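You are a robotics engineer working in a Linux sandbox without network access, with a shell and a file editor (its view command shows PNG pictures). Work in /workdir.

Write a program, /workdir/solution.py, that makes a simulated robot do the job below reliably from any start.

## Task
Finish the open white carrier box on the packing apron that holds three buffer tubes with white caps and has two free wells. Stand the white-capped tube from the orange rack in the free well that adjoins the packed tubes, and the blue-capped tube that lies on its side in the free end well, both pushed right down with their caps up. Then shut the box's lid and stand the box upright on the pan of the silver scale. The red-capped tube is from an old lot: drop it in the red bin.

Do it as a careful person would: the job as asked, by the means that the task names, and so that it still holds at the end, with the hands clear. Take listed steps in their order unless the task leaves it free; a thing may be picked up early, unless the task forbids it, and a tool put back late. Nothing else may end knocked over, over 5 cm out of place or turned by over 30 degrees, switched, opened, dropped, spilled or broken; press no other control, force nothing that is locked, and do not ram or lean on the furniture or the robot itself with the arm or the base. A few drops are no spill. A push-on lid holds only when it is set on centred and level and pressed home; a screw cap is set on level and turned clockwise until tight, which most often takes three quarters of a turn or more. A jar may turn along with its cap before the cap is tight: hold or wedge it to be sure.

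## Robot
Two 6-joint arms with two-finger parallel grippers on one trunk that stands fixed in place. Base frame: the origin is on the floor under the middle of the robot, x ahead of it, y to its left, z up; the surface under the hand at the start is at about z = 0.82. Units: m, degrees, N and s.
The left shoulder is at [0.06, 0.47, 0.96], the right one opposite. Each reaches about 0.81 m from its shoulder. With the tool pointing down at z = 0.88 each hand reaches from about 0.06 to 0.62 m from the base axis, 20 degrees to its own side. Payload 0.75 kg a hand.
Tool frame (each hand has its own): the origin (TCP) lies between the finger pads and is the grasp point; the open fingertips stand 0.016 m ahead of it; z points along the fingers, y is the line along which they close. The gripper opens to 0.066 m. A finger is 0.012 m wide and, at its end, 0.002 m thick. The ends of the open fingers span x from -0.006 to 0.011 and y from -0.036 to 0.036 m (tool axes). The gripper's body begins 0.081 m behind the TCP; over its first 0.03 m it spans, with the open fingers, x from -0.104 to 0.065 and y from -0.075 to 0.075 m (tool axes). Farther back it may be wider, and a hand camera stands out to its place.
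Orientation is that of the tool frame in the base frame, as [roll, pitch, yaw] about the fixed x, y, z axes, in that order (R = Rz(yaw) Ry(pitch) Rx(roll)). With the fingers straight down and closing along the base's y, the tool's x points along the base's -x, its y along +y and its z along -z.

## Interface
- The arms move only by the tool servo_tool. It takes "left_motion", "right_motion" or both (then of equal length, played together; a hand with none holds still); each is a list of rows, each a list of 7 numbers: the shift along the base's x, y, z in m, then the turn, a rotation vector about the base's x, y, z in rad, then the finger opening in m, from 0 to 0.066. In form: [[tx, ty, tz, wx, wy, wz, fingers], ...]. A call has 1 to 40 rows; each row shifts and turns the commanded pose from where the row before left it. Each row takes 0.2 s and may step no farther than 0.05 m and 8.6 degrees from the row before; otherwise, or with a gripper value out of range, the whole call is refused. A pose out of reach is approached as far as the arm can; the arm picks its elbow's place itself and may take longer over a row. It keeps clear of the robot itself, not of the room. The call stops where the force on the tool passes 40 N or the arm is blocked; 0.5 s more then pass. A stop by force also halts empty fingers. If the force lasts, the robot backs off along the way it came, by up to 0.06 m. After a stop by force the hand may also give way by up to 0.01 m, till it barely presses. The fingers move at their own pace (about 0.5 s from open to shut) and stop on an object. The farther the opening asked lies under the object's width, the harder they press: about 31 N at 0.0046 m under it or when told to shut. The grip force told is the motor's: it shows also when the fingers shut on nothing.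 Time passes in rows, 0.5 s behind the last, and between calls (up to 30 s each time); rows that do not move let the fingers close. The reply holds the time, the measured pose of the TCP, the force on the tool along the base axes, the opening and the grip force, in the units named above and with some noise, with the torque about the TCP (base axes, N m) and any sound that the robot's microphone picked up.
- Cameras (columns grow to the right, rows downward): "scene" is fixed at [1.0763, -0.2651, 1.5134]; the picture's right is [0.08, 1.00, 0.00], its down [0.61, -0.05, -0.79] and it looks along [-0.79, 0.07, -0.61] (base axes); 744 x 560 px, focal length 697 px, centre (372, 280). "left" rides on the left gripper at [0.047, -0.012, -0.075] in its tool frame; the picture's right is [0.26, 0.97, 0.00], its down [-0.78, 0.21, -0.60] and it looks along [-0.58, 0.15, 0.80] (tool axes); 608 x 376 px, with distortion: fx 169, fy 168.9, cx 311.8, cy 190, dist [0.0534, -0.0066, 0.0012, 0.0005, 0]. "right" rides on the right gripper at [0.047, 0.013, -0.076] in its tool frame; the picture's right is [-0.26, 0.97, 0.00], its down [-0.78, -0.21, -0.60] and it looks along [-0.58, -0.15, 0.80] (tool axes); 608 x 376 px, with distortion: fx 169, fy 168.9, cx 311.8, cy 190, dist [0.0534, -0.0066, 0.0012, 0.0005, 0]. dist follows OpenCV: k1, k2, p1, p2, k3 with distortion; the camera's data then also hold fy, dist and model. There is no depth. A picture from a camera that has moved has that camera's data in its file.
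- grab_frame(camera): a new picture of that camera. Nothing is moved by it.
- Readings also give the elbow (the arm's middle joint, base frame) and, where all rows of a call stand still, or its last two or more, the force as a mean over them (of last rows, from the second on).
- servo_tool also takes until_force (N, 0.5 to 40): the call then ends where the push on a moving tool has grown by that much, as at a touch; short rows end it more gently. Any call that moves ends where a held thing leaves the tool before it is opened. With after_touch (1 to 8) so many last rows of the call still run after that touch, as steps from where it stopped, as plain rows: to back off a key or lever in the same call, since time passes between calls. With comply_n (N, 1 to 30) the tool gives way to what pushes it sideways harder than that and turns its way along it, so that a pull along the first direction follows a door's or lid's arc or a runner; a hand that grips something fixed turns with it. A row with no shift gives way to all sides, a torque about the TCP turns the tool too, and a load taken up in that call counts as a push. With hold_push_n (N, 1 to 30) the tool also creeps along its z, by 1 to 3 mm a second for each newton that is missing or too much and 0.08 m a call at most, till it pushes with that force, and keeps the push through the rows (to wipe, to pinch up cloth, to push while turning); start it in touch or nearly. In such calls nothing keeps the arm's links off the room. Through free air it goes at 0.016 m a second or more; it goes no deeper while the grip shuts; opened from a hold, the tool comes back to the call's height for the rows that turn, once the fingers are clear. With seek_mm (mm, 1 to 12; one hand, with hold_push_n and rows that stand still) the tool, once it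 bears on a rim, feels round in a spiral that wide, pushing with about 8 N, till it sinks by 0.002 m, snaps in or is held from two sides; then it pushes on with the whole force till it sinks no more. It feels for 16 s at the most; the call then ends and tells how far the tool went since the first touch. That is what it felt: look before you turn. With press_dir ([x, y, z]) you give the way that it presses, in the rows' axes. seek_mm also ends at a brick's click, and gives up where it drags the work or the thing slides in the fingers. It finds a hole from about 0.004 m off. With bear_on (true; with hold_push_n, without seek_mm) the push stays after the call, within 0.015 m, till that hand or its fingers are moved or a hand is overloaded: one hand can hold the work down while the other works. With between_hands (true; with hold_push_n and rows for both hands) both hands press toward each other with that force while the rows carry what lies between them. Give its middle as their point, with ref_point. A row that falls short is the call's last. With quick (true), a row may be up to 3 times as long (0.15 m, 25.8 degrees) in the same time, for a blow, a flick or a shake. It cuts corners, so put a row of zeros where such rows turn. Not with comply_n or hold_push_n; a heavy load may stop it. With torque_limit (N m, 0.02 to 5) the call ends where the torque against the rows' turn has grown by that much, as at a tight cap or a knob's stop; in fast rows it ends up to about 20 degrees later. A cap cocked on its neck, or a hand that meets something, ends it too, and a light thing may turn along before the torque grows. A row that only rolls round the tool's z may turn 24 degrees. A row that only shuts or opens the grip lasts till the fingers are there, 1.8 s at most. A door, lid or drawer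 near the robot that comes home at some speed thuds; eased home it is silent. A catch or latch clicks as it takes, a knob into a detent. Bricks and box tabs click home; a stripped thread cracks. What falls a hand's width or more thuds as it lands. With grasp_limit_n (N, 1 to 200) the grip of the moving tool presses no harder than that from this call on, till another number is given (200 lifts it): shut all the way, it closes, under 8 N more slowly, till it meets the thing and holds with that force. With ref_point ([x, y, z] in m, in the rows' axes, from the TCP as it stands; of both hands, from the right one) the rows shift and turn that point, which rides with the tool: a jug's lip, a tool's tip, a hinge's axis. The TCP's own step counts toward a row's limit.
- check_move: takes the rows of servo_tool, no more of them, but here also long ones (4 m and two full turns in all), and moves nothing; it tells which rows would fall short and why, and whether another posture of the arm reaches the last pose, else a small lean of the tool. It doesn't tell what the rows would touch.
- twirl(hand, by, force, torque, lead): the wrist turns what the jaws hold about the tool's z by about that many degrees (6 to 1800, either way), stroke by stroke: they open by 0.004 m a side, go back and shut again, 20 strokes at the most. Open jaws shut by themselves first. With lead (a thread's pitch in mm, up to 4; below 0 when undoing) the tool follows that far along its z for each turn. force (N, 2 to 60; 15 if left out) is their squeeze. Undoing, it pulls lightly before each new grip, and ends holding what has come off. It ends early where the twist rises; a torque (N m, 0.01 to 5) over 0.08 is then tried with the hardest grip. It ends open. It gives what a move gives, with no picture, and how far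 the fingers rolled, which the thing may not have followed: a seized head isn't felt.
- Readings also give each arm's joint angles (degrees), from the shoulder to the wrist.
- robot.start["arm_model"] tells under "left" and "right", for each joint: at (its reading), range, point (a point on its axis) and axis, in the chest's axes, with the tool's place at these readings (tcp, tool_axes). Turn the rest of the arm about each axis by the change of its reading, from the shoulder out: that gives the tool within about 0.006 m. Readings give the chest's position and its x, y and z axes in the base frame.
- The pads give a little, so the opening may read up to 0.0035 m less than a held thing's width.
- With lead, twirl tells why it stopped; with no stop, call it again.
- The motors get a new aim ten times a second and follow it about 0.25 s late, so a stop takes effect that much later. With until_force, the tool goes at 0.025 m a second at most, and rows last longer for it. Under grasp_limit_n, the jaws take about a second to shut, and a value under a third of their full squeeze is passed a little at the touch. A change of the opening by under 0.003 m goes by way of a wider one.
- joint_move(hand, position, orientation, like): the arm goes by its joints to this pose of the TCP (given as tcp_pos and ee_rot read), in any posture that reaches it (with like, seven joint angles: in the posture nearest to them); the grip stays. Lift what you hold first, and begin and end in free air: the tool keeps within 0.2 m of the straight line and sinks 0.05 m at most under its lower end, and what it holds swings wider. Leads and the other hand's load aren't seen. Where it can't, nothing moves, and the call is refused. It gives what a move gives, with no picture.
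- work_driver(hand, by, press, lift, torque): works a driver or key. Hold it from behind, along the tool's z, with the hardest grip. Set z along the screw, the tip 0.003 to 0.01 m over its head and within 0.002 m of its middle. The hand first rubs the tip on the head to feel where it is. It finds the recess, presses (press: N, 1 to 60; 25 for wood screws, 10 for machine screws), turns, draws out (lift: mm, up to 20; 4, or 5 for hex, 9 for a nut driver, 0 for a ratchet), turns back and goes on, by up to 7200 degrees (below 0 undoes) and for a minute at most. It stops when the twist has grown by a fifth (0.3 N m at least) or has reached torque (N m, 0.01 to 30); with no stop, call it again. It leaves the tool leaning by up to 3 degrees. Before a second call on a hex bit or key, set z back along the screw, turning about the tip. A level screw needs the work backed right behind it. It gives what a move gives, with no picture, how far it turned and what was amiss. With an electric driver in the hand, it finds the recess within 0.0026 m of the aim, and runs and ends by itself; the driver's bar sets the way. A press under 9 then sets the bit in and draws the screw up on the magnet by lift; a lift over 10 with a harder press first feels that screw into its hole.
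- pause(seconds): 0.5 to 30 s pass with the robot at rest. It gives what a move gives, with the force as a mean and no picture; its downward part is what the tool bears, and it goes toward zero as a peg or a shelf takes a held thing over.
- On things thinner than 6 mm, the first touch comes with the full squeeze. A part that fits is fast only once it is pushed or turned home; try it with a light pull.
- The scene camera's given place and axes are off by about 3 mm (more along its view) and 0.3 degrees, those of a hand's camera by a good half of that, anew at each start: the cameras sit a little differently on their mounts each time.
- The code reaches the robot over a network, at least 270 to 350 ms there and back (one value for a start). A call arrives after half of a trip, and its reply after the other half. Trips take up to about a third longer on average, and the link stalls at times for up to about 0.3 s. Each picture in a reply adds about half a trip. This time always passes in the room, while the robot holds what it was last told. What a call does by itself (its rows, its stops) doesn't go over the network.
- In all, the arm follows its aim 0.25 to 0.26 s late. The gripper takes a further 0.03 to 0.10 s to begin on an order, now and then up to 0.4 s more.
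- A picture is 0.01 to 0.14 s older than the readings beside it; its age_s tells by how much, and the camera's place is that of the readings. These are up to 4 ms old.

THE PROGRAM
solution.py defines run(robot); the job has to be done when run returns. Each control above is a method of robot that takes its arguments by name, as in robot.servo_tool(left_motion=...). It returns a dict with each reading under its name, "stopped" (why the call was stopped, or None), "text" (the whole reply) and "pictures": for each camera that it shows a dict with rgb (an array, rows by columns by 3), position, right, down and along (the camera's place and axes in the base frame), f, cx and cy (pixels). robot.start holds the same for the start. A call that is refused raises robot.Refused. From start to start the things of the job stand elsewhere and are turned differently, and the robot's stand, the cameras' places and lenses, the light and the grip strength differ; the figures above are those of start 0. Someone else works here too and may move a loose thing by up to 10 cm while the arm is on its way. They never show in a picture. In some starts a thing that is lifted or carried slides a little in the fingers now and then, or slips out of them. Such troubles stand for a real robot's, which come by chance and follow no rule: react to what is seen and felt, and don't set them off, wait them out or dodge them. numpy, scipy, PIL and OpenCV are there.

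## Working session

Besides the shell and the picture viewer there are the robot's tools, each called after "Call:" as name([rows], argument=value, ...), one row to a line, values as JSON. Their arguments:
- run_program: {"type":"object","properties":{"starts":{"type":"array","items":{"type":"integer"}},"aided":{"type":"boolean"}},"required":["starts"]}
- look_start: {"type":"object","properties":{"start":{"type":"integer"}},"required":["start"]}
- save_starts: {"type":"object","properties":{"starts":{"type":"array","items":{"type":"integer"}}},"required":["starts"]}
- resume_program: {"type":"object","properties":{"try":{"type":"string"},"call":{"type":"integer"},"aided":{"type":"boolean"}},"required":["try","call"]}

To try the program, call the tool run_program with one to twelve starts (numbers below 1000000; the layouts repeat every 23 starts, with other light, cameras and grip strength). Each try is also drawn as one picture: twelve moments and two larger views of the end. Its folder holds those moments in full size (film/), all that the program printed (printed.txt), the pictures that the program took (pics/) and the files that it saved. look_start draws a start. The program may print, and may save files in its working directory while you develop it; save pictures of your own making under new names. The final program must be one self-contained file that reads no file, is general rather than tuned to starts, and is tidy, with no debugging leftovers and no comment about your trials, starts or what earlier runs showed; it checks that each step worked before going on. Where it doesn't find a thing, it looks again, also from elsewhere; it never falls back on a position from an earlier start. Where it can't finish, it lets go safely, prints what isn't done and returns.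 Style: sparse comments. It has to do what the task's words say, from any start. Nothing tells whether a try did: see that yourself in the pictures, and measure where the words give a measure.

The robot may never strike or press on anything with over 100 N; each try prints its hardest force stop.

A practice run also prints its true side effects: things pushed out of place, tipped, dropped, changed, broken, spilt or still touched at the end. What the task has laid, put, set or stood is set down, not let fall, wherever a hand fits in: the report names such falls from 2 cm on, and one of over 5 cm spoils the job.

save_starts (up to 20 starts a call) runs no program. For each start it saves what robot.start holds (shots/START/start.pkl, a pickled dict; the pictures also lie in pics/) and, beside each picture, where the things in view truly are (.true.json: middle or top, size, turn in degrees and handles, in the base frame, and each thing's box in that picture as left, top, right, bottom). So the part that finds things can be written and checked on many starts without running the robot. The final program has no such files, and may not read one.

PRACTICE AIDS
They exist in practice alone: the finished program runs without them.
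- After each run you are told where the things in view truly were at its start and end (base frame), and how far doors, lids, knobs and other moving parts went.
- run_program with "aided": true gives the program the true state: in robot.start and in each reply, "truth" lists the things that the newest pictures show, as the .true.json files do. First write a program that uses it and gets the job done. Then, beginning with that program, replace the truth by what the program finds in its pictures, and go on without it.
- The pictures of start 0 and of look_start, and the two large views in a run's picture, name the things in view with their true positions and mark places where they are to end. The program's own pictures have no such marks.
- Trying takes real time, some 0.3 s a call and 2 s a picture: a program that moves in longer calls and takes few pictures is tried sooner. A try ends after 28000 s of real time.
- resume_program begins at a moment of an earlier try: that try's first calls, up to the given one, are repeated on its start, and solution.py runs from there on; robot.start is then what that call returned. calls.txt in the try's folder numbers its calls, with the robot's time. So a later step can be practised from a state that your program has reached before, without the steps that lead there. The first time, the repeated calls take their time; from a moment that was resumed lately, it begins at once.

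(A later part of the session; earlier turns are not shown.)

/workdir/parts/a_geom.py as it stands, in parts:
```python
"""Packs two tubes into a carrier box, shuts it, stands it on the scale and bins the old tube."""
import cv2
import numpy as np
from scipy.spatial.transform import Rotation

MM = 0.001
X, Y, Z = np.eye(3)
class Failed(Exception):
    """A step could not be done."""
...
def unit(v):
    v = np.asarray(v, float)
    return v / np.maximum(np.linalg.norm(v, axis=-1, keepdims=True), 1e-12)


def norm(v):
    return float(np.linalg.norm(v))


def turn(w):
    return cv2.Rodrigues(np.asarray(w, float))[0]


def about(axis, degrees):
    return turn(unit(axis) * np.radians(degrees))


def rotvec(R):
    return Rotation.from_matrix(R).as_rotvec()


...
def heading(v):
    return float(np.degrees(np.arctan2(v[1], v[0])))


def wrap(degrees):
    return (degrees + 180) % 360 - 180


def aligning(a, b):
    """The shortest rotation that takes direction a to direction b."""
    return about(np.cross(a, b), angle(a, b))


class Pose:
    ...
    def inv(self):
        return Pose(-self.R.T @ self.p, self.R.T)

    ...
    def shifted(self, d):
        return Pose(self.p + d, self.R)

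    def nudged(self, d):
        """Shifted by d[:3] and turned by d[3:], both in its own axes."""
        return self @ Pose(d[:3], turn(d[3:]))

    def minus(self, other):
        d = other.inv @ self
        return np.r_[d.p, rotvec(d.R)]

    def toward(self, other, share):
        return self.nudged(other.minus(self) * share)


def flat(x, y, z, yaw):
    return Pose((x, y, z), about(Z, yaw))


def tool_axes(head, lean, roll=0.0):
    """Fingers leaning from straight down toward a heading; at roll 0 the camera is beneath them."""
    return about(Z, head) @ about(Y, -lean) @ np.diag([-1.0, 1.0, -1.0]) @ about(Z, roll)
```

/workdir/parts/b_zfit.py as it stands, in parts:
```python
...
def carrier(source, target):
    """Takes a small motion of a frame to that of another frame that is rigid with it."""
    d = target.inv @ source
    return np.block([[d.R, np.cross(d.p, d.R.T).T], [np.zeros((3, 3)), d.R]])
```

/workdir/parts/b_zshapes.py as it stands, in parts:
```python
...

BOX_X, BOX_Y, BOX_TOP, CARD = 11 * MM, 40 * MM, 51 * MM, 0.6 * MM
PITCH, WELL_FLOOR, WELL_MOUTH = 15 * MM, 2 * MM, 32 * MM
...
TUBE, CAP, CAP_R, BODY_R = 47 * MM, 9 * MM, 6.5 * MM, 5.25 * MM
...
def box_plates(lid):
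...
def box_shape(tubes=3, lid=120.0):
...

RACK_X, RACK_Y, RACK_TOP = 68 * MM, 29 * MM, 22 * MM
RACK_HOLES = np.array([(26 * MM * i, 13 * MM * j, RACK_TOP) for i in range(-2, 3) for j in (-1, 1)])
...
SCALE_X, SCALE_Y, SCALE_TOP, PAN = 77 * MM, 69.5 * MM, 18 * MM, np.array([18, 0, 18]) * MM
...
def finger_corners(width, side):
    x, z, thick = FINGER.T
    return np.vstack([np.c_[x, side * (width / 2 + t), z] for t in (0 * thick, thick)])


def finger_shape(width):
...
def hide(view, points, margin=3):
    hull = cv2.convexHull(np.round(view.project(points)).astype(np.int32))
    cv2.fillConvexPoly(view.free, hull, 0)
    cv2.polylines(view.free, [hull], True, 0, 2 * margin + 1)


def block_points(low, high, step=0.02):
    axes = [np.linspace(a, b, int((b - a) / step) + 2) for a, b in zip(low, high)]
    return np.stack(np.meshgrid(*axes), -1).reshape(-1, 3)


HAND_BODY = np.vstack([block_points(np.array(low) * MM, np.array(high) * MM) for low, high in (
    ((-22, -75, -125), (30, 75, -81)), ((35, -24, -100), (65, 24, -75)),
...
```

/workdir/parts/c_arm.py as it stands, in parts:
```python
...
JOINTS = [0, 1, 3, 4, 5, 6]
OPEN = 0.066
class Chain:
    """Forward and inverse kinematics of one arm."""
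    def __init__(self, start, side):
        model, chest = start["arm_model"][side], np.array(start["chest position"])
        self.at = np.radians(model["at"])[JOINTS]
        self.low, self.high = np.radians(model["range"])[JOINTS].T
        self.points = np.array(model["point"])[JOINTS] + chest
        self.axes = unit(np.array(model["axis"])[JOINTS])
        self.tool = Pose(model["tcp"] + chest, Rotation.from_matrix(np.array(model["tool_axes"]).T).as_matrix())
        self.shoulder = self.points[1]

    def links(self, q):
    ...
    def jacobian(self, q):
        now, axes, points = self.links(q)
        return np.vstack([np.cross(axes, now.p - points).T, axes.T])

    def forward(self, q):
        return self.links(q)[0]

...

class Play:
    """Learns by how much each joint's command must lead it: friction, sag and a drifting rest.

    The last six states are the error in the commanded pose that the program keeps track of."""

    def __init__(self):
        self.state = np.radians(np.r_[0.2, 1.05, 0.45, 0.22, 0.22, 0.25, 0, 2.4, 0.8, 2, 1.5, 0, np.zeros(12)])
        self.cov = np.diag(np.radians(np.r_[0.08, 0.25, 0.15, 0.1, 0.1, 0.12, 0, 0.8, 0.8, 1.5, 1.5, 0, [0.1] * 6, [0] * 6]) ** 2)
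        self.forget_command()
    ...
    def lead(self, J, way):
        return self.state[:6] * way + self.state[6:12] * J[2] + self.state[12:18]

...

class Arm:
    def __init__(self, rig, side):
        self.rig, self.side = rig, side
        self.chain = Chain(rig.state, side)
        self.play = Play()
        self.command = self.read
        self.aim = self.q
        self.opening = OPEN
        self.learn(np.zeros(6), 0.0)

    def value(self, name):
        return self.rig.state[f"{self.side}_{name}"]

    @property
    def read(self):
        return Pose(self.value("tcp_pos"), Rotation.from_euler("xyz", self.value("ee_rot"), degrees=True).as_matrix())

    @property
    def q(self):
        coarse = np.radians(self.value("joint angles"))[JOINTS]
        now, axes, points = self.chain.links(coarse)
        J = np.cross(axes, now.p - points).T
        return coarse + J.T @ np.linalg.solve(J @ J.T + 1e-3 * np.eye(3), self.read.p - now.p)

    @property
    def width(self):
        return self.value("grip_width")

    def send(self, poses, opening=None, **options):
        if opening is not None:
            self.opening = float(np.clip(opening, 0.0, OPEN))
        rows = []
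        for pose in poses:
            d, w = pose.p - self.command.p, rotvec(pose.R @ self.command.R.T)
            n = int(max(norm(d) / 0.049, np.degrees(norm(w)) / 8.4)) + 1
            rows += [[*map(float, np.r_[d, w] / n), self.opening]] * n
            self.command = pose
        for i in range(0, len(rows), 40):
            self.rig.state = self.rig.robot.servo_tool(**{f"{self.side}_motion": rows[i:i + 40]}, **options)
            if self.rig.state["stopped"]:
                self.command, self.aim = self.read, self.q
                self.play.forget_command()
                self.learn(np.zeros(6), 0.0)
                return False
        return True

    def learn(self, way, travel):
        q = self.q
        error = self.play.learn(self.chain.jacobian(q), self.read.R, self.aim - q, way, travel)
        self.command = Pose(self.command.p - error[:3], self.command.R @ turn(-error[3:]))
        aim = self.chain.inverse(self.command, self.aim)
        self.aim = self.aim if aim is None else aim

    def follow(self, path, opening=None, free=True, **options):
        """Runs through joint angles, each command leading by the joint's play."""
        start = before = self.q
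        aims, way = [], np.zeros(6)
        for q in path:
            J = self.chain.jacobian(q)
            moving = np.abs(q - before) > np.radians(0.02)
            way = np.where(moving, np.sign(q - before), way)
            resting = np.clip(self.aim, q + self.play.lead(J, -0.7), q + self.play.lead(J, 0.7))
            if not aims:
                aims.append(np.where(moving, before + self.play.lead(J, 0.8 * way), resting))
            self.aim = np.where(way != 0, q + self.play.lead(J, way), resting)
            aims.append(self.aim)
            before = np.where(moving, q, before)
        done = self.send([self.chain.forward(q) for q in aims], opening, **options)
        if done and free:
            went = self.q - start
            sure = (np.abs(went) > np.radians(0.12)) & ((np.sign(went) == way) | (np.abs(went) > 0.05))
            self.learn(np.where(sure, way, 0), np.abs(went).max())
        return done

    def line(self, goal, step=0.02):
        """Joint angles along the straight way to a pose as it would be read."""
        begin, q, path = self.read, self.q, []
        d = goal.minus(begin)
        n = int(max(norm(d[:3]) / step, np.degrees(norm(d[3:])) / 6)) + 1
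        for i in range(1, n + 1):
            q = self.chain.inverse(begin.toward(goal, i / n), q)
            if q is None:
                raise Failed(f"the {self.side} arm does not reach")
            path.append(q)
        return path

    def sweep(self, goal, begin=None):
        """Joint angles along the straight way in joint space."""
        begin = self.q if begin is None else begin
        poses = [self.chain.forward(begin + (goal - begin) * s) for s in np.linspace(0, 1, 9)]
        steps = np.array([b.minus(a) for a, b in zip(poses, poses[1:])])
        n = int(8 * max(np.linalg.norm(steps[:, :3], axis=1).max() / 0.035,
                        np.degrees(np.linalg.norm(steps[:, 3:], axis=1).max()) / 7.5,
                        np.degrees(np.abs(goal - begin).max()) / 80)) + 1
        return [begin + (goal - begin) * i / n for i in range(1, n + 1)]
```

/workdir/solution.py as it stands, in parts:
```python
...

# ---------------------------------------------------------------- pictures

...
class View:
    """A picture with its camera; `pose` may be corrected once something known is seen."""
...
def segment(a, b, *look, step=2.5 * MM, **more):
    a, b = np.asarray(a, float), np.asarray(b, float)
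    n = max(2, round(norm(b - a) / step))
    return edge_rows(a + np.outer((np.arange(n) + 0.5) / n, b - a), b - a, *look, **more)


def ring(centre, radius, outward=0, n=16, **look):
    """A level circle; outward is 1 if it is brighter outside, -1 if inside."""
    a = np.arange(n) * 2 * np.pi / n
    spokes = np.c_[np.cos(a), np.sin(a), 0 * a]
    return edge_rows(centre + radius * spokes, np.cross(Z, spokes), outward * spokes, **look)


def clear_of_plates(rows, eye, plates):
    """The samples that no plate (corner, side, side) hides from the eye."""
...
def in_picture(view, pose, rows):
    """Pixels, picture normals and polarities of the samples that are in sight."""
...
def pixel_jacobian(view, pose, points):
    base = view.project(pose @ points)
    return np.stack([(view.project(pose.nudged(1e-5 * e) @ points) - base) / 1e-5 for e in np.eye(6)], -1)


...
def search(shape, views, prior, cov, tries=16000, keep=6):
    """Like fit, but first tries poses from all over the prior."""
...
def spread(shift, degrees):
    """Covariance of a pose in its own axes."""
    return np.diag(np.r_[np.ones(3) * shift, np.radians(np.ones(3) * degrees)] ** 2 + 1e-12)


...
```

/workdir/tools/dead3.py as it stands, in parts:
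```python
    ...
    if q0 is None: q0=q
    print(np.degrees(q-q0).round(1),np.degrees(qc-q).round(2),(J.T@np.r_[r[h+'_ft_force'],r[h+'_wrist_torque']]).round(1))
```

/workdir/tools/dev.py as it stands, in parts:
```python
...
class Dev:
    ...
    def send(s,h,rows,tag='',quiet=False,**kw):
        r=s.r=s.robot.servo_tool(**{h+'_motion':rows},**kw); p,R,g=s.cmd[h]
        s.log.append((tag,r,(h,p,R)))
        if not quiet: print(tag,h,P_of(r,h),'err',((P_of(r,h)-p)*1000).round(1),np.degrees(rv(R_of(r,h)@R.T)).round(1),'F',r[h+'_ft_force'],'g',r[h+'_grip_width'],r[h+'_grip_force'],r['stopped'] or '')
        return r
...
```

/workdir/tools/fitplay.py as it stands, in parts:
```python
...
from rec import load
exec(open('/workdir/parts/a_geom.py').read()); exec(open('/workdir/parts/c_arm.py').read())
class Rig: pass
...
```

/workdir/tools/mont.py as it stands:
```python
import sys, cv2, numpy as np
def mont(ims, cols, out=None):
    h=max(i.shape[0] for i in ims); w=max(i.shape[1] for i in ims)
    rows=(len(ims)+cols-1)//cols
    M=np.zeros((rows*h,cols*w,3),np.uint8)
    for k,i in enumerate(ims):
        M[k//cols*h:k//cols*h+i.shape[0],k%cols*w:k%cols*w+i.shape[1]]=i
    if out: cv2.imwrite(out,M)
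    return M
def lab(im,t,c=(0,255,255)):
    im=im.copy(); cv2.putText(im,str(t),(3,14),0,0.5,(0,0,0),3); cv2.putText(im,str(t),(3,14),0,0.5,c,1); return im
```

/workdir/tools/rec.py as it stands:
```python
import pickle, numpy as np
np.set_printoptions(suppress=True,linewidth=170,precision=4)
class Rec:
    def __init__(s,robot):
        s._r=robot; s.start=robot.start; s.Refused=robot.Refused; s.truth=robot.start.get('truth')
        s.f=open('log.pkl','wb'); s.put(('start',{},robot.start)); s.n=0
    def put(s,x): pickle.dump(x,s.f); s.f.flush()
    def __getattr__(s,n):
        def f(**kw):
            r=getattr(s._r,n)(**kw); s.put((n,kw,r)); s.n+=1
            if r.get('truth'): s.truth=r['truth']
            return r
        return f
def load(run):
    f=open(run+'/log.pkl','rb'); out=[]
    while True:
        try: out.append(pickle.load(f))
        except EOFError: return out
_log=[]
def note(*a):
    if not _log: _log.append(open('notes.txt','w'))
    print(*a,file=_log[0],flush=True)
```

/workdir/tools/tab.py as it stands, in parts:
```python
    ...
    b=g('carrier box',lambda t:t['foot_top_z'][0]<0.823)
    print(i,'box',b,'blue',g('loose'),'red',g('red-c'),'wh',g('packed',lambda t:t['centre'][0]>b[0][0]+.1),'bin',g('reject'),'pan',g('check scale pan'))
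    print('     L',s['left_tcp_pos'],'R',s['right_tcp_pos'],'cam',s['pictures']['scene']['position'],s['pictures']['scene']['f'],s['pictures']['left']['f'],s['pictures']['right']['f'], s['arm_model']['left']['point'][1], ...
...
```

```bash
cd /workdir; python - <<'E'
s=open('parts/c_arm.py').read()
a=s.index('class Play:')
s=s[:a].rstrip('\n')+'''

    def solve(self, goal):
        """Joint angles for a pose with the elbow up and the wrist unflipped, or None."""
        wrist = goal @ self.wrist - self.shoulder
        if not 0.2 < norm(wrist) < self.stretch:
            return None
        q = np.radians([0, 25, 70, 0, 60, 0])
        q[0] = self.at[0] + np.radians(wrap(heading(wrist) - heading(self.points[4] - self.shoulder)))
        q[5] = rotvec(self.forward(q).R.T @ goal.R) @ self.axes[5] @ np.eye(1) if False else 0
        twist = self.forward(q).R.T @ goal.R
        q[5] = np.arctan2(twist[1, 0] - twist[0, 1], twist[0, 0] + twist[1, 1])
        q = self.inverse(goal, q)
        if q is None:
            return None
        if np.sin(q[4]) < 0:
            q = q * (1, 1, 1, 1, -1, 1) + (0, 0, 0, np.pi, 0, np.pi)
        q = np.radians(wrap(np.degrees(q)))
        return q if self.strain(q) < np.inf else None

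    def strain(self, q):
        """How near the joints are to their ends, to full stretch and to a straight wrist."""
        spare = np.degrees(np.r_[q - self.low, self.high - q, q[2] - 0.3, q[4] - 0.15, 2.3 - abs(q[3])])
        return np.inf if spare.min() < 4 else float((8 / spare ** 1.5).sum())


'''+s[a:]
s=s.replace("        q[5] = rotvec(self.forward(q).R.T @ goal.R) @ self.axes[5] @ np.eye(1) if False else 0\n","")
s=s.replace('''        self.shoulder = self.points[1]
''','''        self.shoulder, self.wrist = self.points[1], self.tool.inv @ self.points[4]
        self.stretch = norm(self.points[2] - self.shoulder) + norm(self.points[4] - self.points[2])
''')
a=s.index('class Arm:')
s=s[:a]+'''class Arm:
    """Goals are true poses of the tool; joint angles are always those that the motors read."""

    def __init__(self, rig, side):
        self.rig, self.world, self.side, self.camera = rig, rig.world, side, side + " camera"
        self.chain, self.play, self.opening = Chain(rig.state, side), Play(), OPEN
        self.q = np.radians(self.value("joint angles"))[JOINTS]
        self.world.add_arm(self)
        self.sense()
        self.mount = self.chain.forward(self.q).inv @ View(rig.state["pictures"][side]).pose
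        self.world.put(self.camera, self.mount, spread([0.0012, 0.0012, 0.0018], 0.2), side)
        self.forget_command()

    def value(self, name):
        return np.array(self.rig.state[f"{self.side}_{name}"])

    @property
    def tool(self):
        return self.world.pose(self.side)

    @property
    def width(self):
        return float(self.value("grip_width"))

    def sense(self, camera=None):
        """Takes the joint angles from the last reply, or from the place of the hand's camera."""
        if camera is None:
            coarse = np.radians(self.value("joint angles"))[JOINTS]
            J, miss = self.chain.jacobian(coarse)[:3], self.value("tcp_pos") - self.chain.forward(coarse).p
            q = coarse + J.T @ np.linalg.solve(J @ J.T + 1e-3 * np.eye(3), miss)
        else:
            q = self.chain.inverse(camera @ self.mount.inv, self.q)
        if q is not None:
            self.world.loosen(self.side, q - self.q)
            self.q = q

    def tool_at(self, q):
        return self.chain.forward(q + self.world.offsets(self.side, q)) @ self.world.value[self.side]

    def joints(self, goal, near=None):
        goal = goal @ self.world.value[self.side].inv
        q = self.chain.solve(goal) if near is None else self.chain.inverse(goal, near + self.world.offsets(self.side, near))
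        return None if q is None else q - self.world.offsets(self.side, q - self.world.offsets(self.side, q))

    def forget_command(self):
        self.command, self.aim = self.chain.forward(self.q), self.q
        self.play.forget_command()
        self.learn(np.zeros(6), 0.0)

    def send(self, poses, opening=None, **options):
        if opening is not None:
            self.opening = float(np.clip(opening, 0.0, OPEN))
        rows = []
        for pose in poses:
            d, w = pose.p - self.command.p, rotvec(pose.R @ self.command.R.T)
            n = int(max(norm(d) / 0.049, np.degrees(norm(w)) / 8.4)) + 1
            rows += [[*map(float, np.r_[d, w] / n), self.opening]] * n
            self.command = pose
        for i in range(0, len(rows), 40):
            self.rig.state = self.rig.robot.servo_tool(**{f"{self.side}_motion": rows[i:i + 40]}, **options)
            for arm in self.rig.arms.values():
                arm.sense()
            if self.rig.state["stopped"]:
                self.forget_command()
                return False
        return True

    def learn(self, way, travel):
        error = self.play.learn(self.chain.jacobian(self.q), self.command.R, self.aim - self.q, way, travel)
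        self.command = Pose(self.command.p - error[:3], self.command.R @ turn(-error[3:]))
        aim = self.chain.inverse(self.command, self.aim)
        self.aim = self.aim if aim is None else aim

    def follow(self, path, opening=None, free=True, **options):
        """Runs through joint angles, each command leading by the joint's play."""
        start = before = self.q
        aims, way = [], np.zeros(6)
        for q in path:
            J = self.chain.jacobian(q)
            moving = np.abs(q - before) > np.radians(0.02)
            way = np.where(moving, np.sign(q - before), way)
            resting = np.clip(self.aim, q + self.play.lead(J, -0.7), q + self.play.lead(J, 0.7))
            if not aims:
                aims.append(np.where(moving, before + self.play.lead(J, 0.8 * way), resting))
            self.aim = np.where(way != 0, q + self.play.lead(J, way), resting)
            aims.append(self.aim)
            before = np.where(moving, q, before)
        done = self.send([self.chain.forward(q) for q in aims + aims[-1:] * 2], opening, **options)
        if done and free:
            went = self.q - start
            sure = (np.abs(went) > np.radians(0.12)) & ((np.sign(went) == way) | (np.abs(went) > 0.05))
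            self.learn(np.where(sure, way, 0), np.abs(went).max())
        return done

    def line(self, goal, step=0.02, begin=None):
        """Joint angles along the straight way to a pose, or None."""
        q = self.q if begin is None else begin
        begin, path = self.tool_at(q), []
        d = goal.minus(begin)
        n = int(max(norm(d[:3]) / step, np.degrees(norm(d[3:])) / 6)) + 1
        for i in range(1, n + 1):
            q = self.joints(begin.toward(goal, i / n), q)
            if q is None or (q < self.chain.low).any() or (q > self.chain.high).any():
                return None
            path.append(q)
        return path

    def sweep(self, begin, goal):
        """Joint angles along the straight way in joint space."""
        poses = [self.chain.forward(begin + (goal - begin) * s) for s in np.linspace(0, 1, 9)]
        steps = np.array([b.minus(a) for a, b in zip(poses, poses[1:])])
        n = int(8 * max(np.linalg.norm(steps[:, :3], axis=1).max() / 0.03,
                        np.degrees(np.linalg.norm(steps[:, 3:], axis=1).max()) / 7.5,
                        np.degrees(np.abs(goal - begin).max()) / 80)) + 1
        return [begin + (goal - begin) * i / n for i in range(1, n + 1)]

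    def move(self, goal, step=0.02, **options):
        path = self.line(goal, step)
        if path is None:
            raise Failed(f"the {self.side} arm does not reach")
        return self.follow(path, **options)

    def grip(self, opening, **options):
        self.send([self.command] * 3, opening, **options)
        return self.width
'''
open('parts/c_arm.py','w').write(s)
E
cat > parts/d_world.py <<'E'


# ---------------------------------------------------------------- where everything is

SLACK = np.radians([0.08, 0.12, 0.12, 0.4, 0.35, 0.3])


class World:
    """A Kalman filter over a tree of frames: the things, the cameras and the errors in the arms' readings."""

    def __init__(self):
        self.value, self.parent, self.arms, self.cov = {}, {}, {}, np.zeros((0, 0))

    def slot(self, name):
        first = 6 * list(self.value).index(name)
        return slice(first, first + 6)

    def put(self, name, value, cov, parent=None):
        if name not in self.value:
            self.cov = np.pad(self.cov, (0, 6))
        self.value[name], self.parent[name] = value, parent
        own = self.slot(name)
        self.cov[own, :] = self.cov[:, own] = 0
        self.cov[own, own] = cov

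    def add_arm(self, arm):
        self.arms[arm.side] = arm
        for part, size in (("zero", np.radians([1.2, 1, 1, 3, 2.5, 3])), ("slack", SLACK),
                           ("sag", np.radians([0.01, 1.5, 1.5, 4, 4, 0.01]))):
            self.put((arm.side, part), np.zeros(6), np.diag(size ** 2))
        self.put(arm.side, Pose(), spread(0.001, 0.2))

    def loosen(self, side, turned):
        own, kept = self.slot((side, "slack")), np.exp(-np.abs(turned) / 0.25)
        self.value[side, "slack"] *= kept
        self.cov[own, :] *= kept[:, None]
        self.cov[:, own] *= kept
        self.cov[own, own] += np.diag((1 - kept ** 2) * SLACK ** 2)

    def blur(self, name, cov):
        self.cov[self.slot(name), self.slot(name)] += cov

    def offsets(self, side, q):
        lever = self.arms[side].chain.jacobian(q)[2]
        return self.value[side, "zero"] + self.value[side, "slack"] + self.value[side, "sag"] * lever

    def place(self, name):
        """A frame's pose, and how it depends on the states."""
        H = np.zeros((6, len(self.cov)))
        if name is None:
            return Pose(), H
        if name in self.arms:
            chain, q = self.arms[name].chain, self.arms[name].q
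            base, J = chain.forward(q + self.offsets(name, q)), chain.jacobian(q)
            motion = np.vstack([base.R.T @ J[:3], base.R.T @ J[3:]])
            for part, lever in (("zero", 1), ("slack", 1), ("sag", J[2])):
                H[:, self.slot((name, part))] = motion * lever
        else:
            base, H = self.place(self.parent[name])
        pose = base @ self.value[name]
        H = carrier(base, pose) @ H
        H[:, self.slot(name)] += np.eye(6)
        return pose, H

    def pose(self, name):
        return self.place(name)[0]

    def between(self, name, other):
        """A frame's pose in another one, and how it depends on the states."""
        (pose, H), (base, G) = self.place(name), self.place(other)
        return base.inv @ pose, H - carrier(base, pose) @ G

    def doubt(self, name, other=None):
        H = self.between(name, other)[1]
        return H @ self.cov @ H.T

    def attach(self, name, parent, cov):
        """Lets a frame ride on another one from now on."""
        (pose, H), own = self.between(name, parent), self.slot(name)
        change = np.eye(len(self.cov))
        change[own] = H
        self.value[name], self.parent[name], self.cov = pose, parent, change @ self.cov @ change.T
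        self.blur(name, cov)

    def revise(self, H, before, shift, after):
        """Takes in that H times the states, known with covariance `before`, is off by `shift`."""
        gain = self.cov @ H.T @ np.linalg.inv(before)
        self.cov = self.cov - gain @ (before - after) @ gain.T
        self.cov = (self.cov + self.cov.T) / 2
        for name, d in zip(list(self.value), (gain @ shift).reshape(-1, 6)):
            value = self.value[name]
            self.value[name] = value.nudged(d) if isinstance(value, Pose) else value + d

    def tell(self, H, shift, error):
        before = H @ self.cov @ H.T + np.diag(np.square(error))
        self.revise(H, before, np.asarray(shift), 0 * before)
E
cat > parts/e_rig.py <<'E'


# ---------------------------------------------------------------- the robot among the things

SIDES = ("left", "right")
BLOCKS = {"box": ((-BOX_X, -BOX_Y, 0), (0.023, BOX_Y, 0.076)),
          "spare box": ((-0.035, -0.06, -0.006), (0.035, 0.06, 0.076)),
          "rack": ((-RACK_X, -RACK_Y, 0), (RACK_X, RACK_Y, RACK_TOP)),
          "scale": ((-SCALE_X, -SCALE_Y, 0), (SCALE_X, SCALE_Y, 0.022)),
          "bin": ((-0.052, -0.072, 0), (0.052, 0.072, 0.07))}
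BLOCKS.update({tube: ((-CAP_R, -CAP_R, 0), (CAP_R, CAP_R, TUBE)) for tube in ("white", "blue", "red")})


def finger_points(width):
    corners = [finger_corners(width, side) for side in (-1, 1)]
    return np.vstack([c[a] + (c[b] - c[a]) * share for c in corners for share in np.linspace(0, 1, 5)
                      for a, b in (([0, 1, 8, 9], [7, 2, 15, 10]), ([7, 2, 15, 10], [6, 3, 14, 11]))])


class Rig:
    def __init__(self, robot):
        self.robot, self.state, self.world = robot, robot.start, World()
        self.arms = {side: Arm(self, side) for side in SIDES}
        self.world.put("scene camera", View(robot.start["pictures"]["scene"]).pose, spread([0.003, 0.003, 0.005], 0.3))

    def other(self, arm):
        return self.arms[SIDES[arm.side == "left"]]

    def look(self, source, picture=None):
        view = View(picture or self.robot.grab_frame(camera=source)["pictures"][source])
        if source in self.arms:
            self.arms[source].sense(view.pose)
        view.camera = source + " camera"
        view.pose, view.unmasked = self.world.pose(view.camera), view.free.copy()
        for arm in self.arms.values():
            parts = [finger_corners(arm.width, side) for side in (-1, 1)]
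            if arm.side != source:
                parts += HAND_PARTS
            for part in parts:
                points = arm.tool @ part
                points = points[(view.pose.inv @ points)[:, 2] > 0.01]
                if len(points) > 2:
                    hide(view, points, 2)
        return view

    def match(self, view, name, shape, noise=(0.25 * MM, 0.4), begin=None):
        """Fits a thing's shape in a view, as far as the world lets it move."""
        view.pose = self.world.pose(view.camera)
        prior, H = self.world.pose(name), self.world.between(name, view.camera)[1]
        cov = H @ self.world.cov @ H.T + spread(*noise)
        rows = in_picture(view, prior, shape(prior.inv @ view.pose.p))[0][::5]
        J = pixel_jacobian(view, prior, rows[:, :3]).reshape(-1, 6)
        play = np.sqrt((J @ cov * J).sum() / max(len(rows), 1))
        found = search(shape, [view], prior, cov, int(np.clip(150 * play ** 2, 400, 20000)), 2 + int(min(play, 8) / 2))
        found.revision = (H, cov, found.pose.minus(prior), found.cov)
        return found

    def observe(self, view, name, shape, least=0.42, **options):
        found = self.match(view, name, shape, **options)
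        TRACE(self, view, name, shape, found, least)
        if found.merit > least:
            self.world.revise(*found.revision)
        return found.merit > least

    def calibrate(self, arm, view):
        view.free, masked = view.unmasked, view.free
        self.observe(view, arm.side, finger_shape(arm.width), 0.55, noise=(0.4 * MM, 0.05))
        view.free, view._slopes = masked, {}

    def body(self, arm, q):
        """Points on the hand and the arm behind the fingers, with their radii."""
        joints = arm.chain.links(q)[2]
        limbs = np.vstack([np.linspace(joints[1], joints[2], 6), np.linspace(joints[2], joints[4], 9)])
        return np.vstack([arm.tool_at(q) @ HAND_BODY, limbs]), np.r_[np.zeros(len(HAND_BODY)), np.full(15, 0.045)]

    def surroundings(self, arm, skip=()):
        """A function that gives the distance of points from the bench, the things and the other arm."""
        blocks = [(self.world.pose(name).inv, *np.array(BLOCKS[name])) for name in BLOCKS
                  if name in self.world.value and name not in skip and self.world.parent[name] != arm.side]
        other = self.other(arm)
        points, radii = self.body(other, other.q)
        tree = cKDTree(np.vstack([points, other.tool @ finger_points(other.width)]))
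        radii = np.pad(radii, (0, tree.n - len(radii)))

        def distance(points):
            apart, nearest = tree.query(points)
            gaps = [points[:, 2] - BENCH, apart - radii[nearest] - 0.012, np.hypot(*points[:, :2].T) - 0.05]
            for inverse, low, high in blocks:
                d = np.abs(inverse @ points - (low + high) / 2) - (high - low) / 2
                gaps.append(np.linalg.norm(np.maximum(d, 0), axis=1) + np.minimum(d.max(1), 0))
            return np.min(gaps, 0)

        return distance

    def tips(self, arm, width=None):
        """Points on the fingers and on what they hold, in the tool's frame."""
        held = [self.world.value[name] @ block_points(*BLOCKS[name]) for name in BLOCKS
                if self.world.parent.get(name) == arm.side]
        return np.vstack([finger_points(arm.width if width is None else width), *held])

    def room(self, arm, q, distance, tips):
        """Clearance of the hand's body and of its tips."""
        points, radii = self.body(arm, q)
        return (distance(points) - radii).min(), distance(arm.tool_at(q) @ tips).min()

    def travel(self, arm, goal, opening=None):
        """Goes to joint angles by the lowest way that keeps clear of everything."""
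        distance, tips = self.surroundings(arm), self.tips(arm, opening)
        ends = [min(self.room(arm, q, distance, tips)) for q in (arm.q, goal)]
        best = (-np.inf, None)
        for lifts in ((0, 0), (0.04, 0.04), (0.09, 0.09), (0.15, 0.15), (0.22, 0.22)):
            stops = [arm.q, self.raised(arm, arm.q, lifts[0]), self.raised(arm, goal, lifts[1]), goal]
            path = [q for a, b in zip(stops, stops[1:]) if np.abs(a - b).max() > 1e-4 for q in arm.sweep(a, b)] or [goal]
            places = np.array([arm.chain.forward(q).p for q in [arm.q] + path])
            gone = np.cumsum(np.linalg.norm(np.diff(places, axis=0), axis=1))
            wanted = np.minimum(np.minimum(ends[0] + 0.25 * gone, ends[1] + 0.25 * (gone[-1] - gone)) - 0.004, 0.04)
            spare = min(min(self.room(arm, q, distance, tips)) - w for q, w in zip(path, wanted))
            best = max(best, (spare, path), key=lambda pair: pair[0])
            if spare > 0:
                break
        if best[0] < -0.03:
            raise Failed(f"no clear way for the {arm.side} arm")
        if not arm.follow(best[1], opening):
            raise Failed(f"the {arm.side} arm was stopped: {self.state['stopped']}")

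    @staticmethod
    def raised(arm, q, height):
        J = arm.chain.jacobian(q)
        return q + height * Y.tolist().count(9) if height == 0 else q + np.array([0, height / J[2, 1], 0, 0, 0, 0])
E
python - <<'E'
s=open('/workdir/parts/e_rig.py').read()
a=s.index('    @staticmethod\n    def raised')
s=s[:a]+'''    @staticmethod
    def raised(arm, q, height):
        """The hand straight above where it is at q, or else lifted from the shoulder."""
        above = arm.joints(arm.tool_at(q).shifted(height * Z), q)
        if above is None or arm.chain.strain(above) > 0.3 + arm.chain.strain(q):
            above = q + np.eye(6)[1] * height / arm.chain.jacobian(q)[2, 1]
        return above
'''
open('/workdir/parts/e_rig.py','w').write(s)
s=open('/workdir/parts/b_zshapes.py').read()
a=s.index('HAND_BODY =')
s=s[:a]+'''HAND_PARTS = [block_points(np.array(low) * MM, np.array(high) * MM) for low, high in (
    ((-22, -75, -125), (30, 75, -81)), ((35, -24, -100), (65, 24, -75)),
    ((-104, -23, -125), (-25, 23, -81)), ((-35, -35, -235), (35, 35, -130)))]
HAND_BODY = np.vstack(HAND_PARTS)
'''
s=s.replace("BOX_X, BOX_Y, BOX_TOP, CARD =","BENCH = 0.82\nBOX_X, BOX_Y, BOX_TOP, CARD =")
s=s.replace("RACK_X, RACK_Y, RACK_TOP =",'''# A tube's frame: origin at its tip, z toward the cap.
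def tube_shape(channel=None):
    def shape(eye):
        across = unit(eye * (1, 1, 0))
        side, parts = np.cross(Z, across), []
        look = {} if channel is None else {"channel": channel}
        for radius, low, high, cap in ((BODY_R, 0, TUBE - CAP, False), (CAP_R, TUBE - CAP, TUBE, True)):
            near = min(radius / norm(eye[:2]), 0.9)
            for s in (-1, 1):
                out = radius * (near * across + s * np.sqrt(1 - near ** 2) * side)
                bright = -out if cap and look else None
                parts.append(segment(out + low * Z, out + high * Z, bright, step=(1.2 if cap else 2) * MM,
                                     **(look if cap else {})))
        for radius, level, up in ((BODY_R, 0, -1), (CAP_R, TUBE - CAP, -1), (CAP_R, TUBE, 1)):
            rows = ring(level * Z, radius, n=24, **(look if level else {}))
            facing = rows[:, :3] @ across / radius
            if level and look:
                rows[:, 6:9] = -up * Z
            far = (eye[2] - level) * up > 0 and level != TUBE - CAP
            parts.append(rows[facing * (-1 if far else 1) > 0.3])
        return np.vstack(parts)

    return shape


RACK_X, RACK_Y, RACK_TOP =''',1)
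open('/workdir/parts/b_zshapes.py','w').write(s)
s=open('/workdir/parts/a_geom.py').read()
s=s.replace("from scipy.spatial.transform","from scipy.spatial import cKDTree\nfrom scipy.spatial.transform")
open('/workdir/parts/a_geom.py','w').write(s)
E
cat > tools/trace.py <<'E'
# development only: appended to the program
import sys; sys.path.insert(0,'/workdir/tools')
from rec import Rec,note
from mont import lab
import os
_n=[0]
def fmt(d): return '[%s]'%' '.join('%.1f'%x for x in np.asarray(d)*np.r_[[1e3]*3,[57.3]*3][:len(d)])
def TRACE(rig,view,name,shape,found,least):
    k=getattr(rig.robot,'n',0); _n[0]+=1
    note('  see',k,view.camera[:-7],name,'%.2f/%.2f'%(found.score,found.merit),'n%d'%found.seen,fmt(found.revision[2]),'' if found.merit>least else 'REJECT')
    rows,at,_,_=in_picture(view,found.pose,shape(found.pose.inv@view.pose.p))
    if not len(at): return
    c=(at.min(0)+at.max(0))/2; half=(at.max(0)-at.min(0)).max()/2+14; size=360; s=size/(2*half)
    M=np.array([[s,0,size/2-s*c[0]],[0,s,size/2-s*c[1]]])
    im=cv2.warpAffine(np.ascontiguousarray(view.rgb[...,::-1]),M,(size,size),flags=cv2.INTER_CUBIC)
    for u in at: cv2.circle(im,tuple(np.round((M@[*u,1])*16).astype(int)),16,(0,160,0) if found.merit>least else (0,0,255),-1,cv2.LINE_AA,4)
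    os.makedirs('tr',exist_ok=True)
    cv2.imwrite('tr/%03d_%03d_%s_%s.jpg'%(k,_n[0],view.camera[0],name.replace(' ','')),lab(im,'%d %s %s %.2f'%(k,view.camera[0],name,found.merit)))
def tlist(T): return T['things'] if isinstance(T,dict) else T
E
cat > build.sh <<'E'
#!/bin/bash
cd /workdir; cat parts/*.py tools/trace.py "$1" > solution.py; python -c "import ast;ast.parse(open('solution.py').read())"
E
chmod +x build.sh; mv tools/trace.py tools/tracing.py; sed -i 's/tools\/trace.py/tools\/tracing.py/' build.sh
cat > exp2.py <<'E'

def standing(shift=0.01, yaw=5): return spread([shift, shift, 0.3*MM], [0.15,0.15,yaw])
def best(options):
    options=[o for o in options if o and np.isfinite(o[0])]
    if not options: raise Failed('no pose')
    return min(options,key=lambda o:o[0])
def rate(rig,arm,goal,distance,tips,tip_gap=None):
    q=arm.joints(goal)
    if q is None: return np.inf,None
    body,tip=rig.room(arm,q,distance,tips)
    return arm.chain.strain(q)+np.exp(-(body-.015)/.012)+(np.exp(-(tip-tip_gap)/.004) if tip_gap is not None else 0),q
def watch(rig,arm,target,azs,distance):
    cam=rig.world.value[arm.camera]; tips=rig.tips(arm,OPEN); opts=[]
    for az in azs:
      for el in (30,40,50):
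        for roll in (180,150,-150,120,-120):
            R=tool_axes(az+180,90-el+8,roll); sight=about(Z,az+180)@about(Y,el)@X
            R=aligning(R@unit([-.14,-cam.p[1]*10,1]),sight)@R
            goal=Pose(target-sight*.135-R@cam.p,R); c,q=rate(rig,arm,goal,distance,tips,.015)
            opts.append((c+(el-40)**2/400+(az-azs[len(azs)//2])**2/2000,q,az,el,roll))
    o=best(opts); note('watch',o[0],np.degrees(o[1]).round(),o[2:]); return o[1]
def run(robot):
    robot=Rec(robot); rig=Rig(robot); W=rig.world; L,R=rig.arms['left'],rig.arms['right']
    T=tlist(robot.start['truth']); by=[t for t in T if t['name']=='check scale'][0]['centre'][1]+.26
    W.put('box',flat(.4,by,BENCH,0),standing()); W.put('spare box',flat(.55,by-.08,BENCH+.006,0),standing())
    W.put('rack',flat(.6453,by-.2448,BENCH,86),standing()); W.put('scale',flat(.35,by-.26,BENCH,0),standing())
    SH={'rack':rack_shape,'scale':scale_shape,'box':box_shape(),'spare box':box_shape(0)}
    def survey(v):
        for n,s in SH.items():
            p=W.pose(n); v.pose=W.pose(v.camera); rows=s(p.inv@v.pose.p)
            if len(in_picture(v,p,rows)[0])>.6*len(rows): rig.observe(v,n,s)
    survey(rig.look('scene',robot.start['pictures']['scene']))
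    for a in (L,R):
        v=rig.look(a.side,robot.start['pictures'][a.side]); rig.calibrate(a,v); survey(v)
    def truth(name):
        return [(t['centre'],t.get('tilt'),t.get('yaw')) for t in tlist(robot.truth) if t['name']==name]
    W.put('white',Pose((.052,.013,.003)),spread([.0005,.0005,.0003],[1,1,.1]),'rack')
    GRIP=np.array([3,0,8])*MM; lean=45
    cap=lambda:W.pose('white')@((TUBE-CAP/2)*Z)
    def at(h,lean,p): Rt=tool_axes(h,lean); return Pose(p-Rt@GRIP,Rt)
    d=rig.surroundings(R,('white',)); c,q,h=best([(*rate(rig,R,at(h,lean,cap()),d,rig.tips(R,.04)),h) for h in range(-40,90,10)]); note('pick',c,np.degrees(q).round(),h)
    for back in (.07,.025,.0):
        g=at(h,lean,cap()); g=g.shifted(-g.R[:,2]*back*.7+Z*back*.5)
        if back>.05: rig.travel(R,R.joints(g),.04)
        else: R.move(g,.01)
        note('miss',fmt(R.tool.minus(g)))
        v=rig.look('right'); survey(v); rig.observe(v,'white',tube_shape(),.3)
        note('cap in tool',fmt(R.tool.inv@cap()),'est',W.pose('white')@(TUBE/2*Z))
    R.move(at(h,lean,cap())); note('cap in tool',fmt(R.tool.inv@cap()))
    note('width',R.grip(0),R.value('grip_force'))
    W.attach('white','right',spread([.001,.001,.0005],[2,2,.1]))
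    v=rig.look('right'); survey(v); rig.observe(v,'white',tube_shape(),.3)
    R.move(R.tool.shifted(.035*Z),.007); v=rig.look('right'); survey(v); rig.observe(v,'white',tube_shape(),.3)
    note('est',W.pose('white')@(TUBE/2*Z),truth('packed small tube'))
    def over(h,z,well=-1):
        B=W.pose('box'); held=W.value['white']; Rt=B.R@tool_axes(h,lean); Rt=aligning(Rt@held.R[:,2],B.R[:,2])@Rt
        return Pose(B@np.array([0,well*PITCH,z])-Rt@held.p,Rt)
    d=rig.surroundings(R,('box',)); opts=[]
    for h in range(-10,60,5):
        c,q=rate(rig,R,over(h,.02),d,rig.tips(R)); opts.append((c+(h/50)**2,q,h))
    c,q,h=best(opts); note('insert',c,np.degrees(q).round(),h)
    keep=R.q; R.q=q; d=rig.surroundings(L); R.q=keep
    rig.travel(L,watch(rig,L,W.pose('box')@np.array([0,-.015,.055]),[h+180-a for a in (60,75,90,105,120)],d))
    survey(rig.look('left'))
    rig.travel(R,R.joints(over(h,.07)))
    def both():
        for a in (R,L):
            v=rig.look(a.side); survey(v); B=W.between('box','white')[0]
            pl=[(B@c,B.R@u,B.R@w) for c,u,w in box_plates(120)]
            rig.observe(v,'white',lambda eye:clear_of_plates(tube_shape()(eye),eye,pl),.3)
        rel=W.between('white','box')[0]
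        note('tube in box',fmt(rel.p-[0,-PITCH,0]),'tilt',np.degrees(rel.R[:2,2]).round(1),'sd',fmt(np.sqrt(np.diag(W.doubt('white','box')))),'F',R.value('ft_force'),truth('packed small tube')[:1],truth('carrier box')[:1])
    both()
    for z in (.055,.045,.038,.035,.03,.025,.02):
        for i in range(3):
            g=over(h,z); R.move(g,.005); e=W.between('white','box')[0].p-[0,-PITCH,z]; note('z',z,'miss',fmt(e))
            if norm(e[:2])<.0005 or z<.032: break
        both()
    R.grip(.02); both()
    R.move(R.tool.shifted(.04*Z)); rig.look('left'); rig.look('right')
E
./build.sh exp2.py
```

```text
(no output)
```

Call:
run_program(starts=[0], aided=true)

```text
start 0: the program ran to its end; ended at 88 s after 49 calls; force stops 0; side effects: none; picture: runs/008_start0/film.png
truly, at the start (base frame, m): packed small tube middle [0.636, -0.112, 0.846], turned -90.0 degrees; fourth well of the carrier box in dial pocket 3 top [0.4, 0.065, 0.822], turned -90.0 degrees; loose small tube middle [0.433, -0.073, 0.826], turned 0.0 degrees; last well of the carrier box in dial pocket 3 top [0.4, 0.05, 0.822], turned -90.0 degrees; box lid middle [0.417, 0.08, 0.883], turned to 120.0 degrees (shut 0.0, open 115.0); carrier box middle [0.4, 0.08, 0.845], turned -90.0 degrees; check scale pan top [0.368, -0.18, 0.838], turned -90.0 degrees; red-capped old-lot tube middle [0.53, -0.331, 0.83], turned -101.0 degrees; reject bin middle [0.351, -0.458, 0.855], turned 18.0 degrees; packed small tube middle [0.4, 0.08, 0.845], turned -16.0 degrees; packed small tube middle [0.4, 0.095, 0.845], turned -53.0 degrees; packed small tube middle [0.4, 0.11, 0.845], turned -90.0 degrees; check scale tare button middle [0.292, -0.225, 0.839], slid to -0.0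 (shut 0.0, open 0.002); check scale middle [0.35, -0.18, 0.829], turned -90.0 degrees; box lid middle [0.567, 0.0, 0.889], turned to 120.0 degrees (shut 0.0, open 115.0); carrier box middle [0.55, 0.0, 0.851], turned -90.0 degrees
truly, at the end (base frame, m): packed small tube middle [0.404, 0.065, 0.845], turned -73.0 degrees; fourth well of the carrier box in dial pocket 3 top [0.403, 0.064, 0.822], turned -87.0 degrees; loose small tube middle [0.433, -0.073, 0.826], turned 0.0 degrees; last well of the carrier box in dial pocket 3 top [0.403, 0.049, 0.822], turned -87.0 degrees; box lid middle [0.421, 0.079, 0.882], turned to 131.4 degrees (shut 0.0, open 115.0); carrier box middle [0.402, 0.079, 0.845], turned -87.0 degrees; check scale pan top [0.368, -0.18, 0.838], turned -90.0 degrees; red-capped old-lot tube middle [0.53, -0.331, 0.83], turned -101.0 degrees; reject bin middle [0.351, -0.458, 0.855], turned 18.0 degrees; packed small tube middle [0.401, 0.109, 0.845], turned -85.0 degrees; packed small tube middle [0.402, 0.094, 0.845], turned -48.0 degrees; packed small tube middle [0.402, 0.078, 0.845], turned -11.0 degrees; carrier box middle [0.55, 0.0, 0.851], turned -90.0 degrees; box lid middle [0.567, 0.0, 0.889], turned to 120.0 degrees (shut 0.0, open 115.0); check scale middle [0.35, -0.18, 0.829], turned -90.0 degrees; hex key middle [0.7, 0.16, 0.822], turned -100.0 degrees
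truly, parts that move: box lid turns from 0 (shut) to 115 (open) degrees: 120 at the start, 120 to 122.3 on the way, 122.3 at the end; check scale tare button slides from 0 (shut) to 2 (open) mm: -0 at the start, -0 to -0 on the way, -0 at the end; box lid turns from 0 (shut) to 115 (open) degrees: 120 at the start, 120 to 120 on the way, 120 at the end; box lid turns from 0 (shut) to 115 (open) degrees: 131.4 at the start, 131.4 to 131.4 on the way, 131.4 at the end
```

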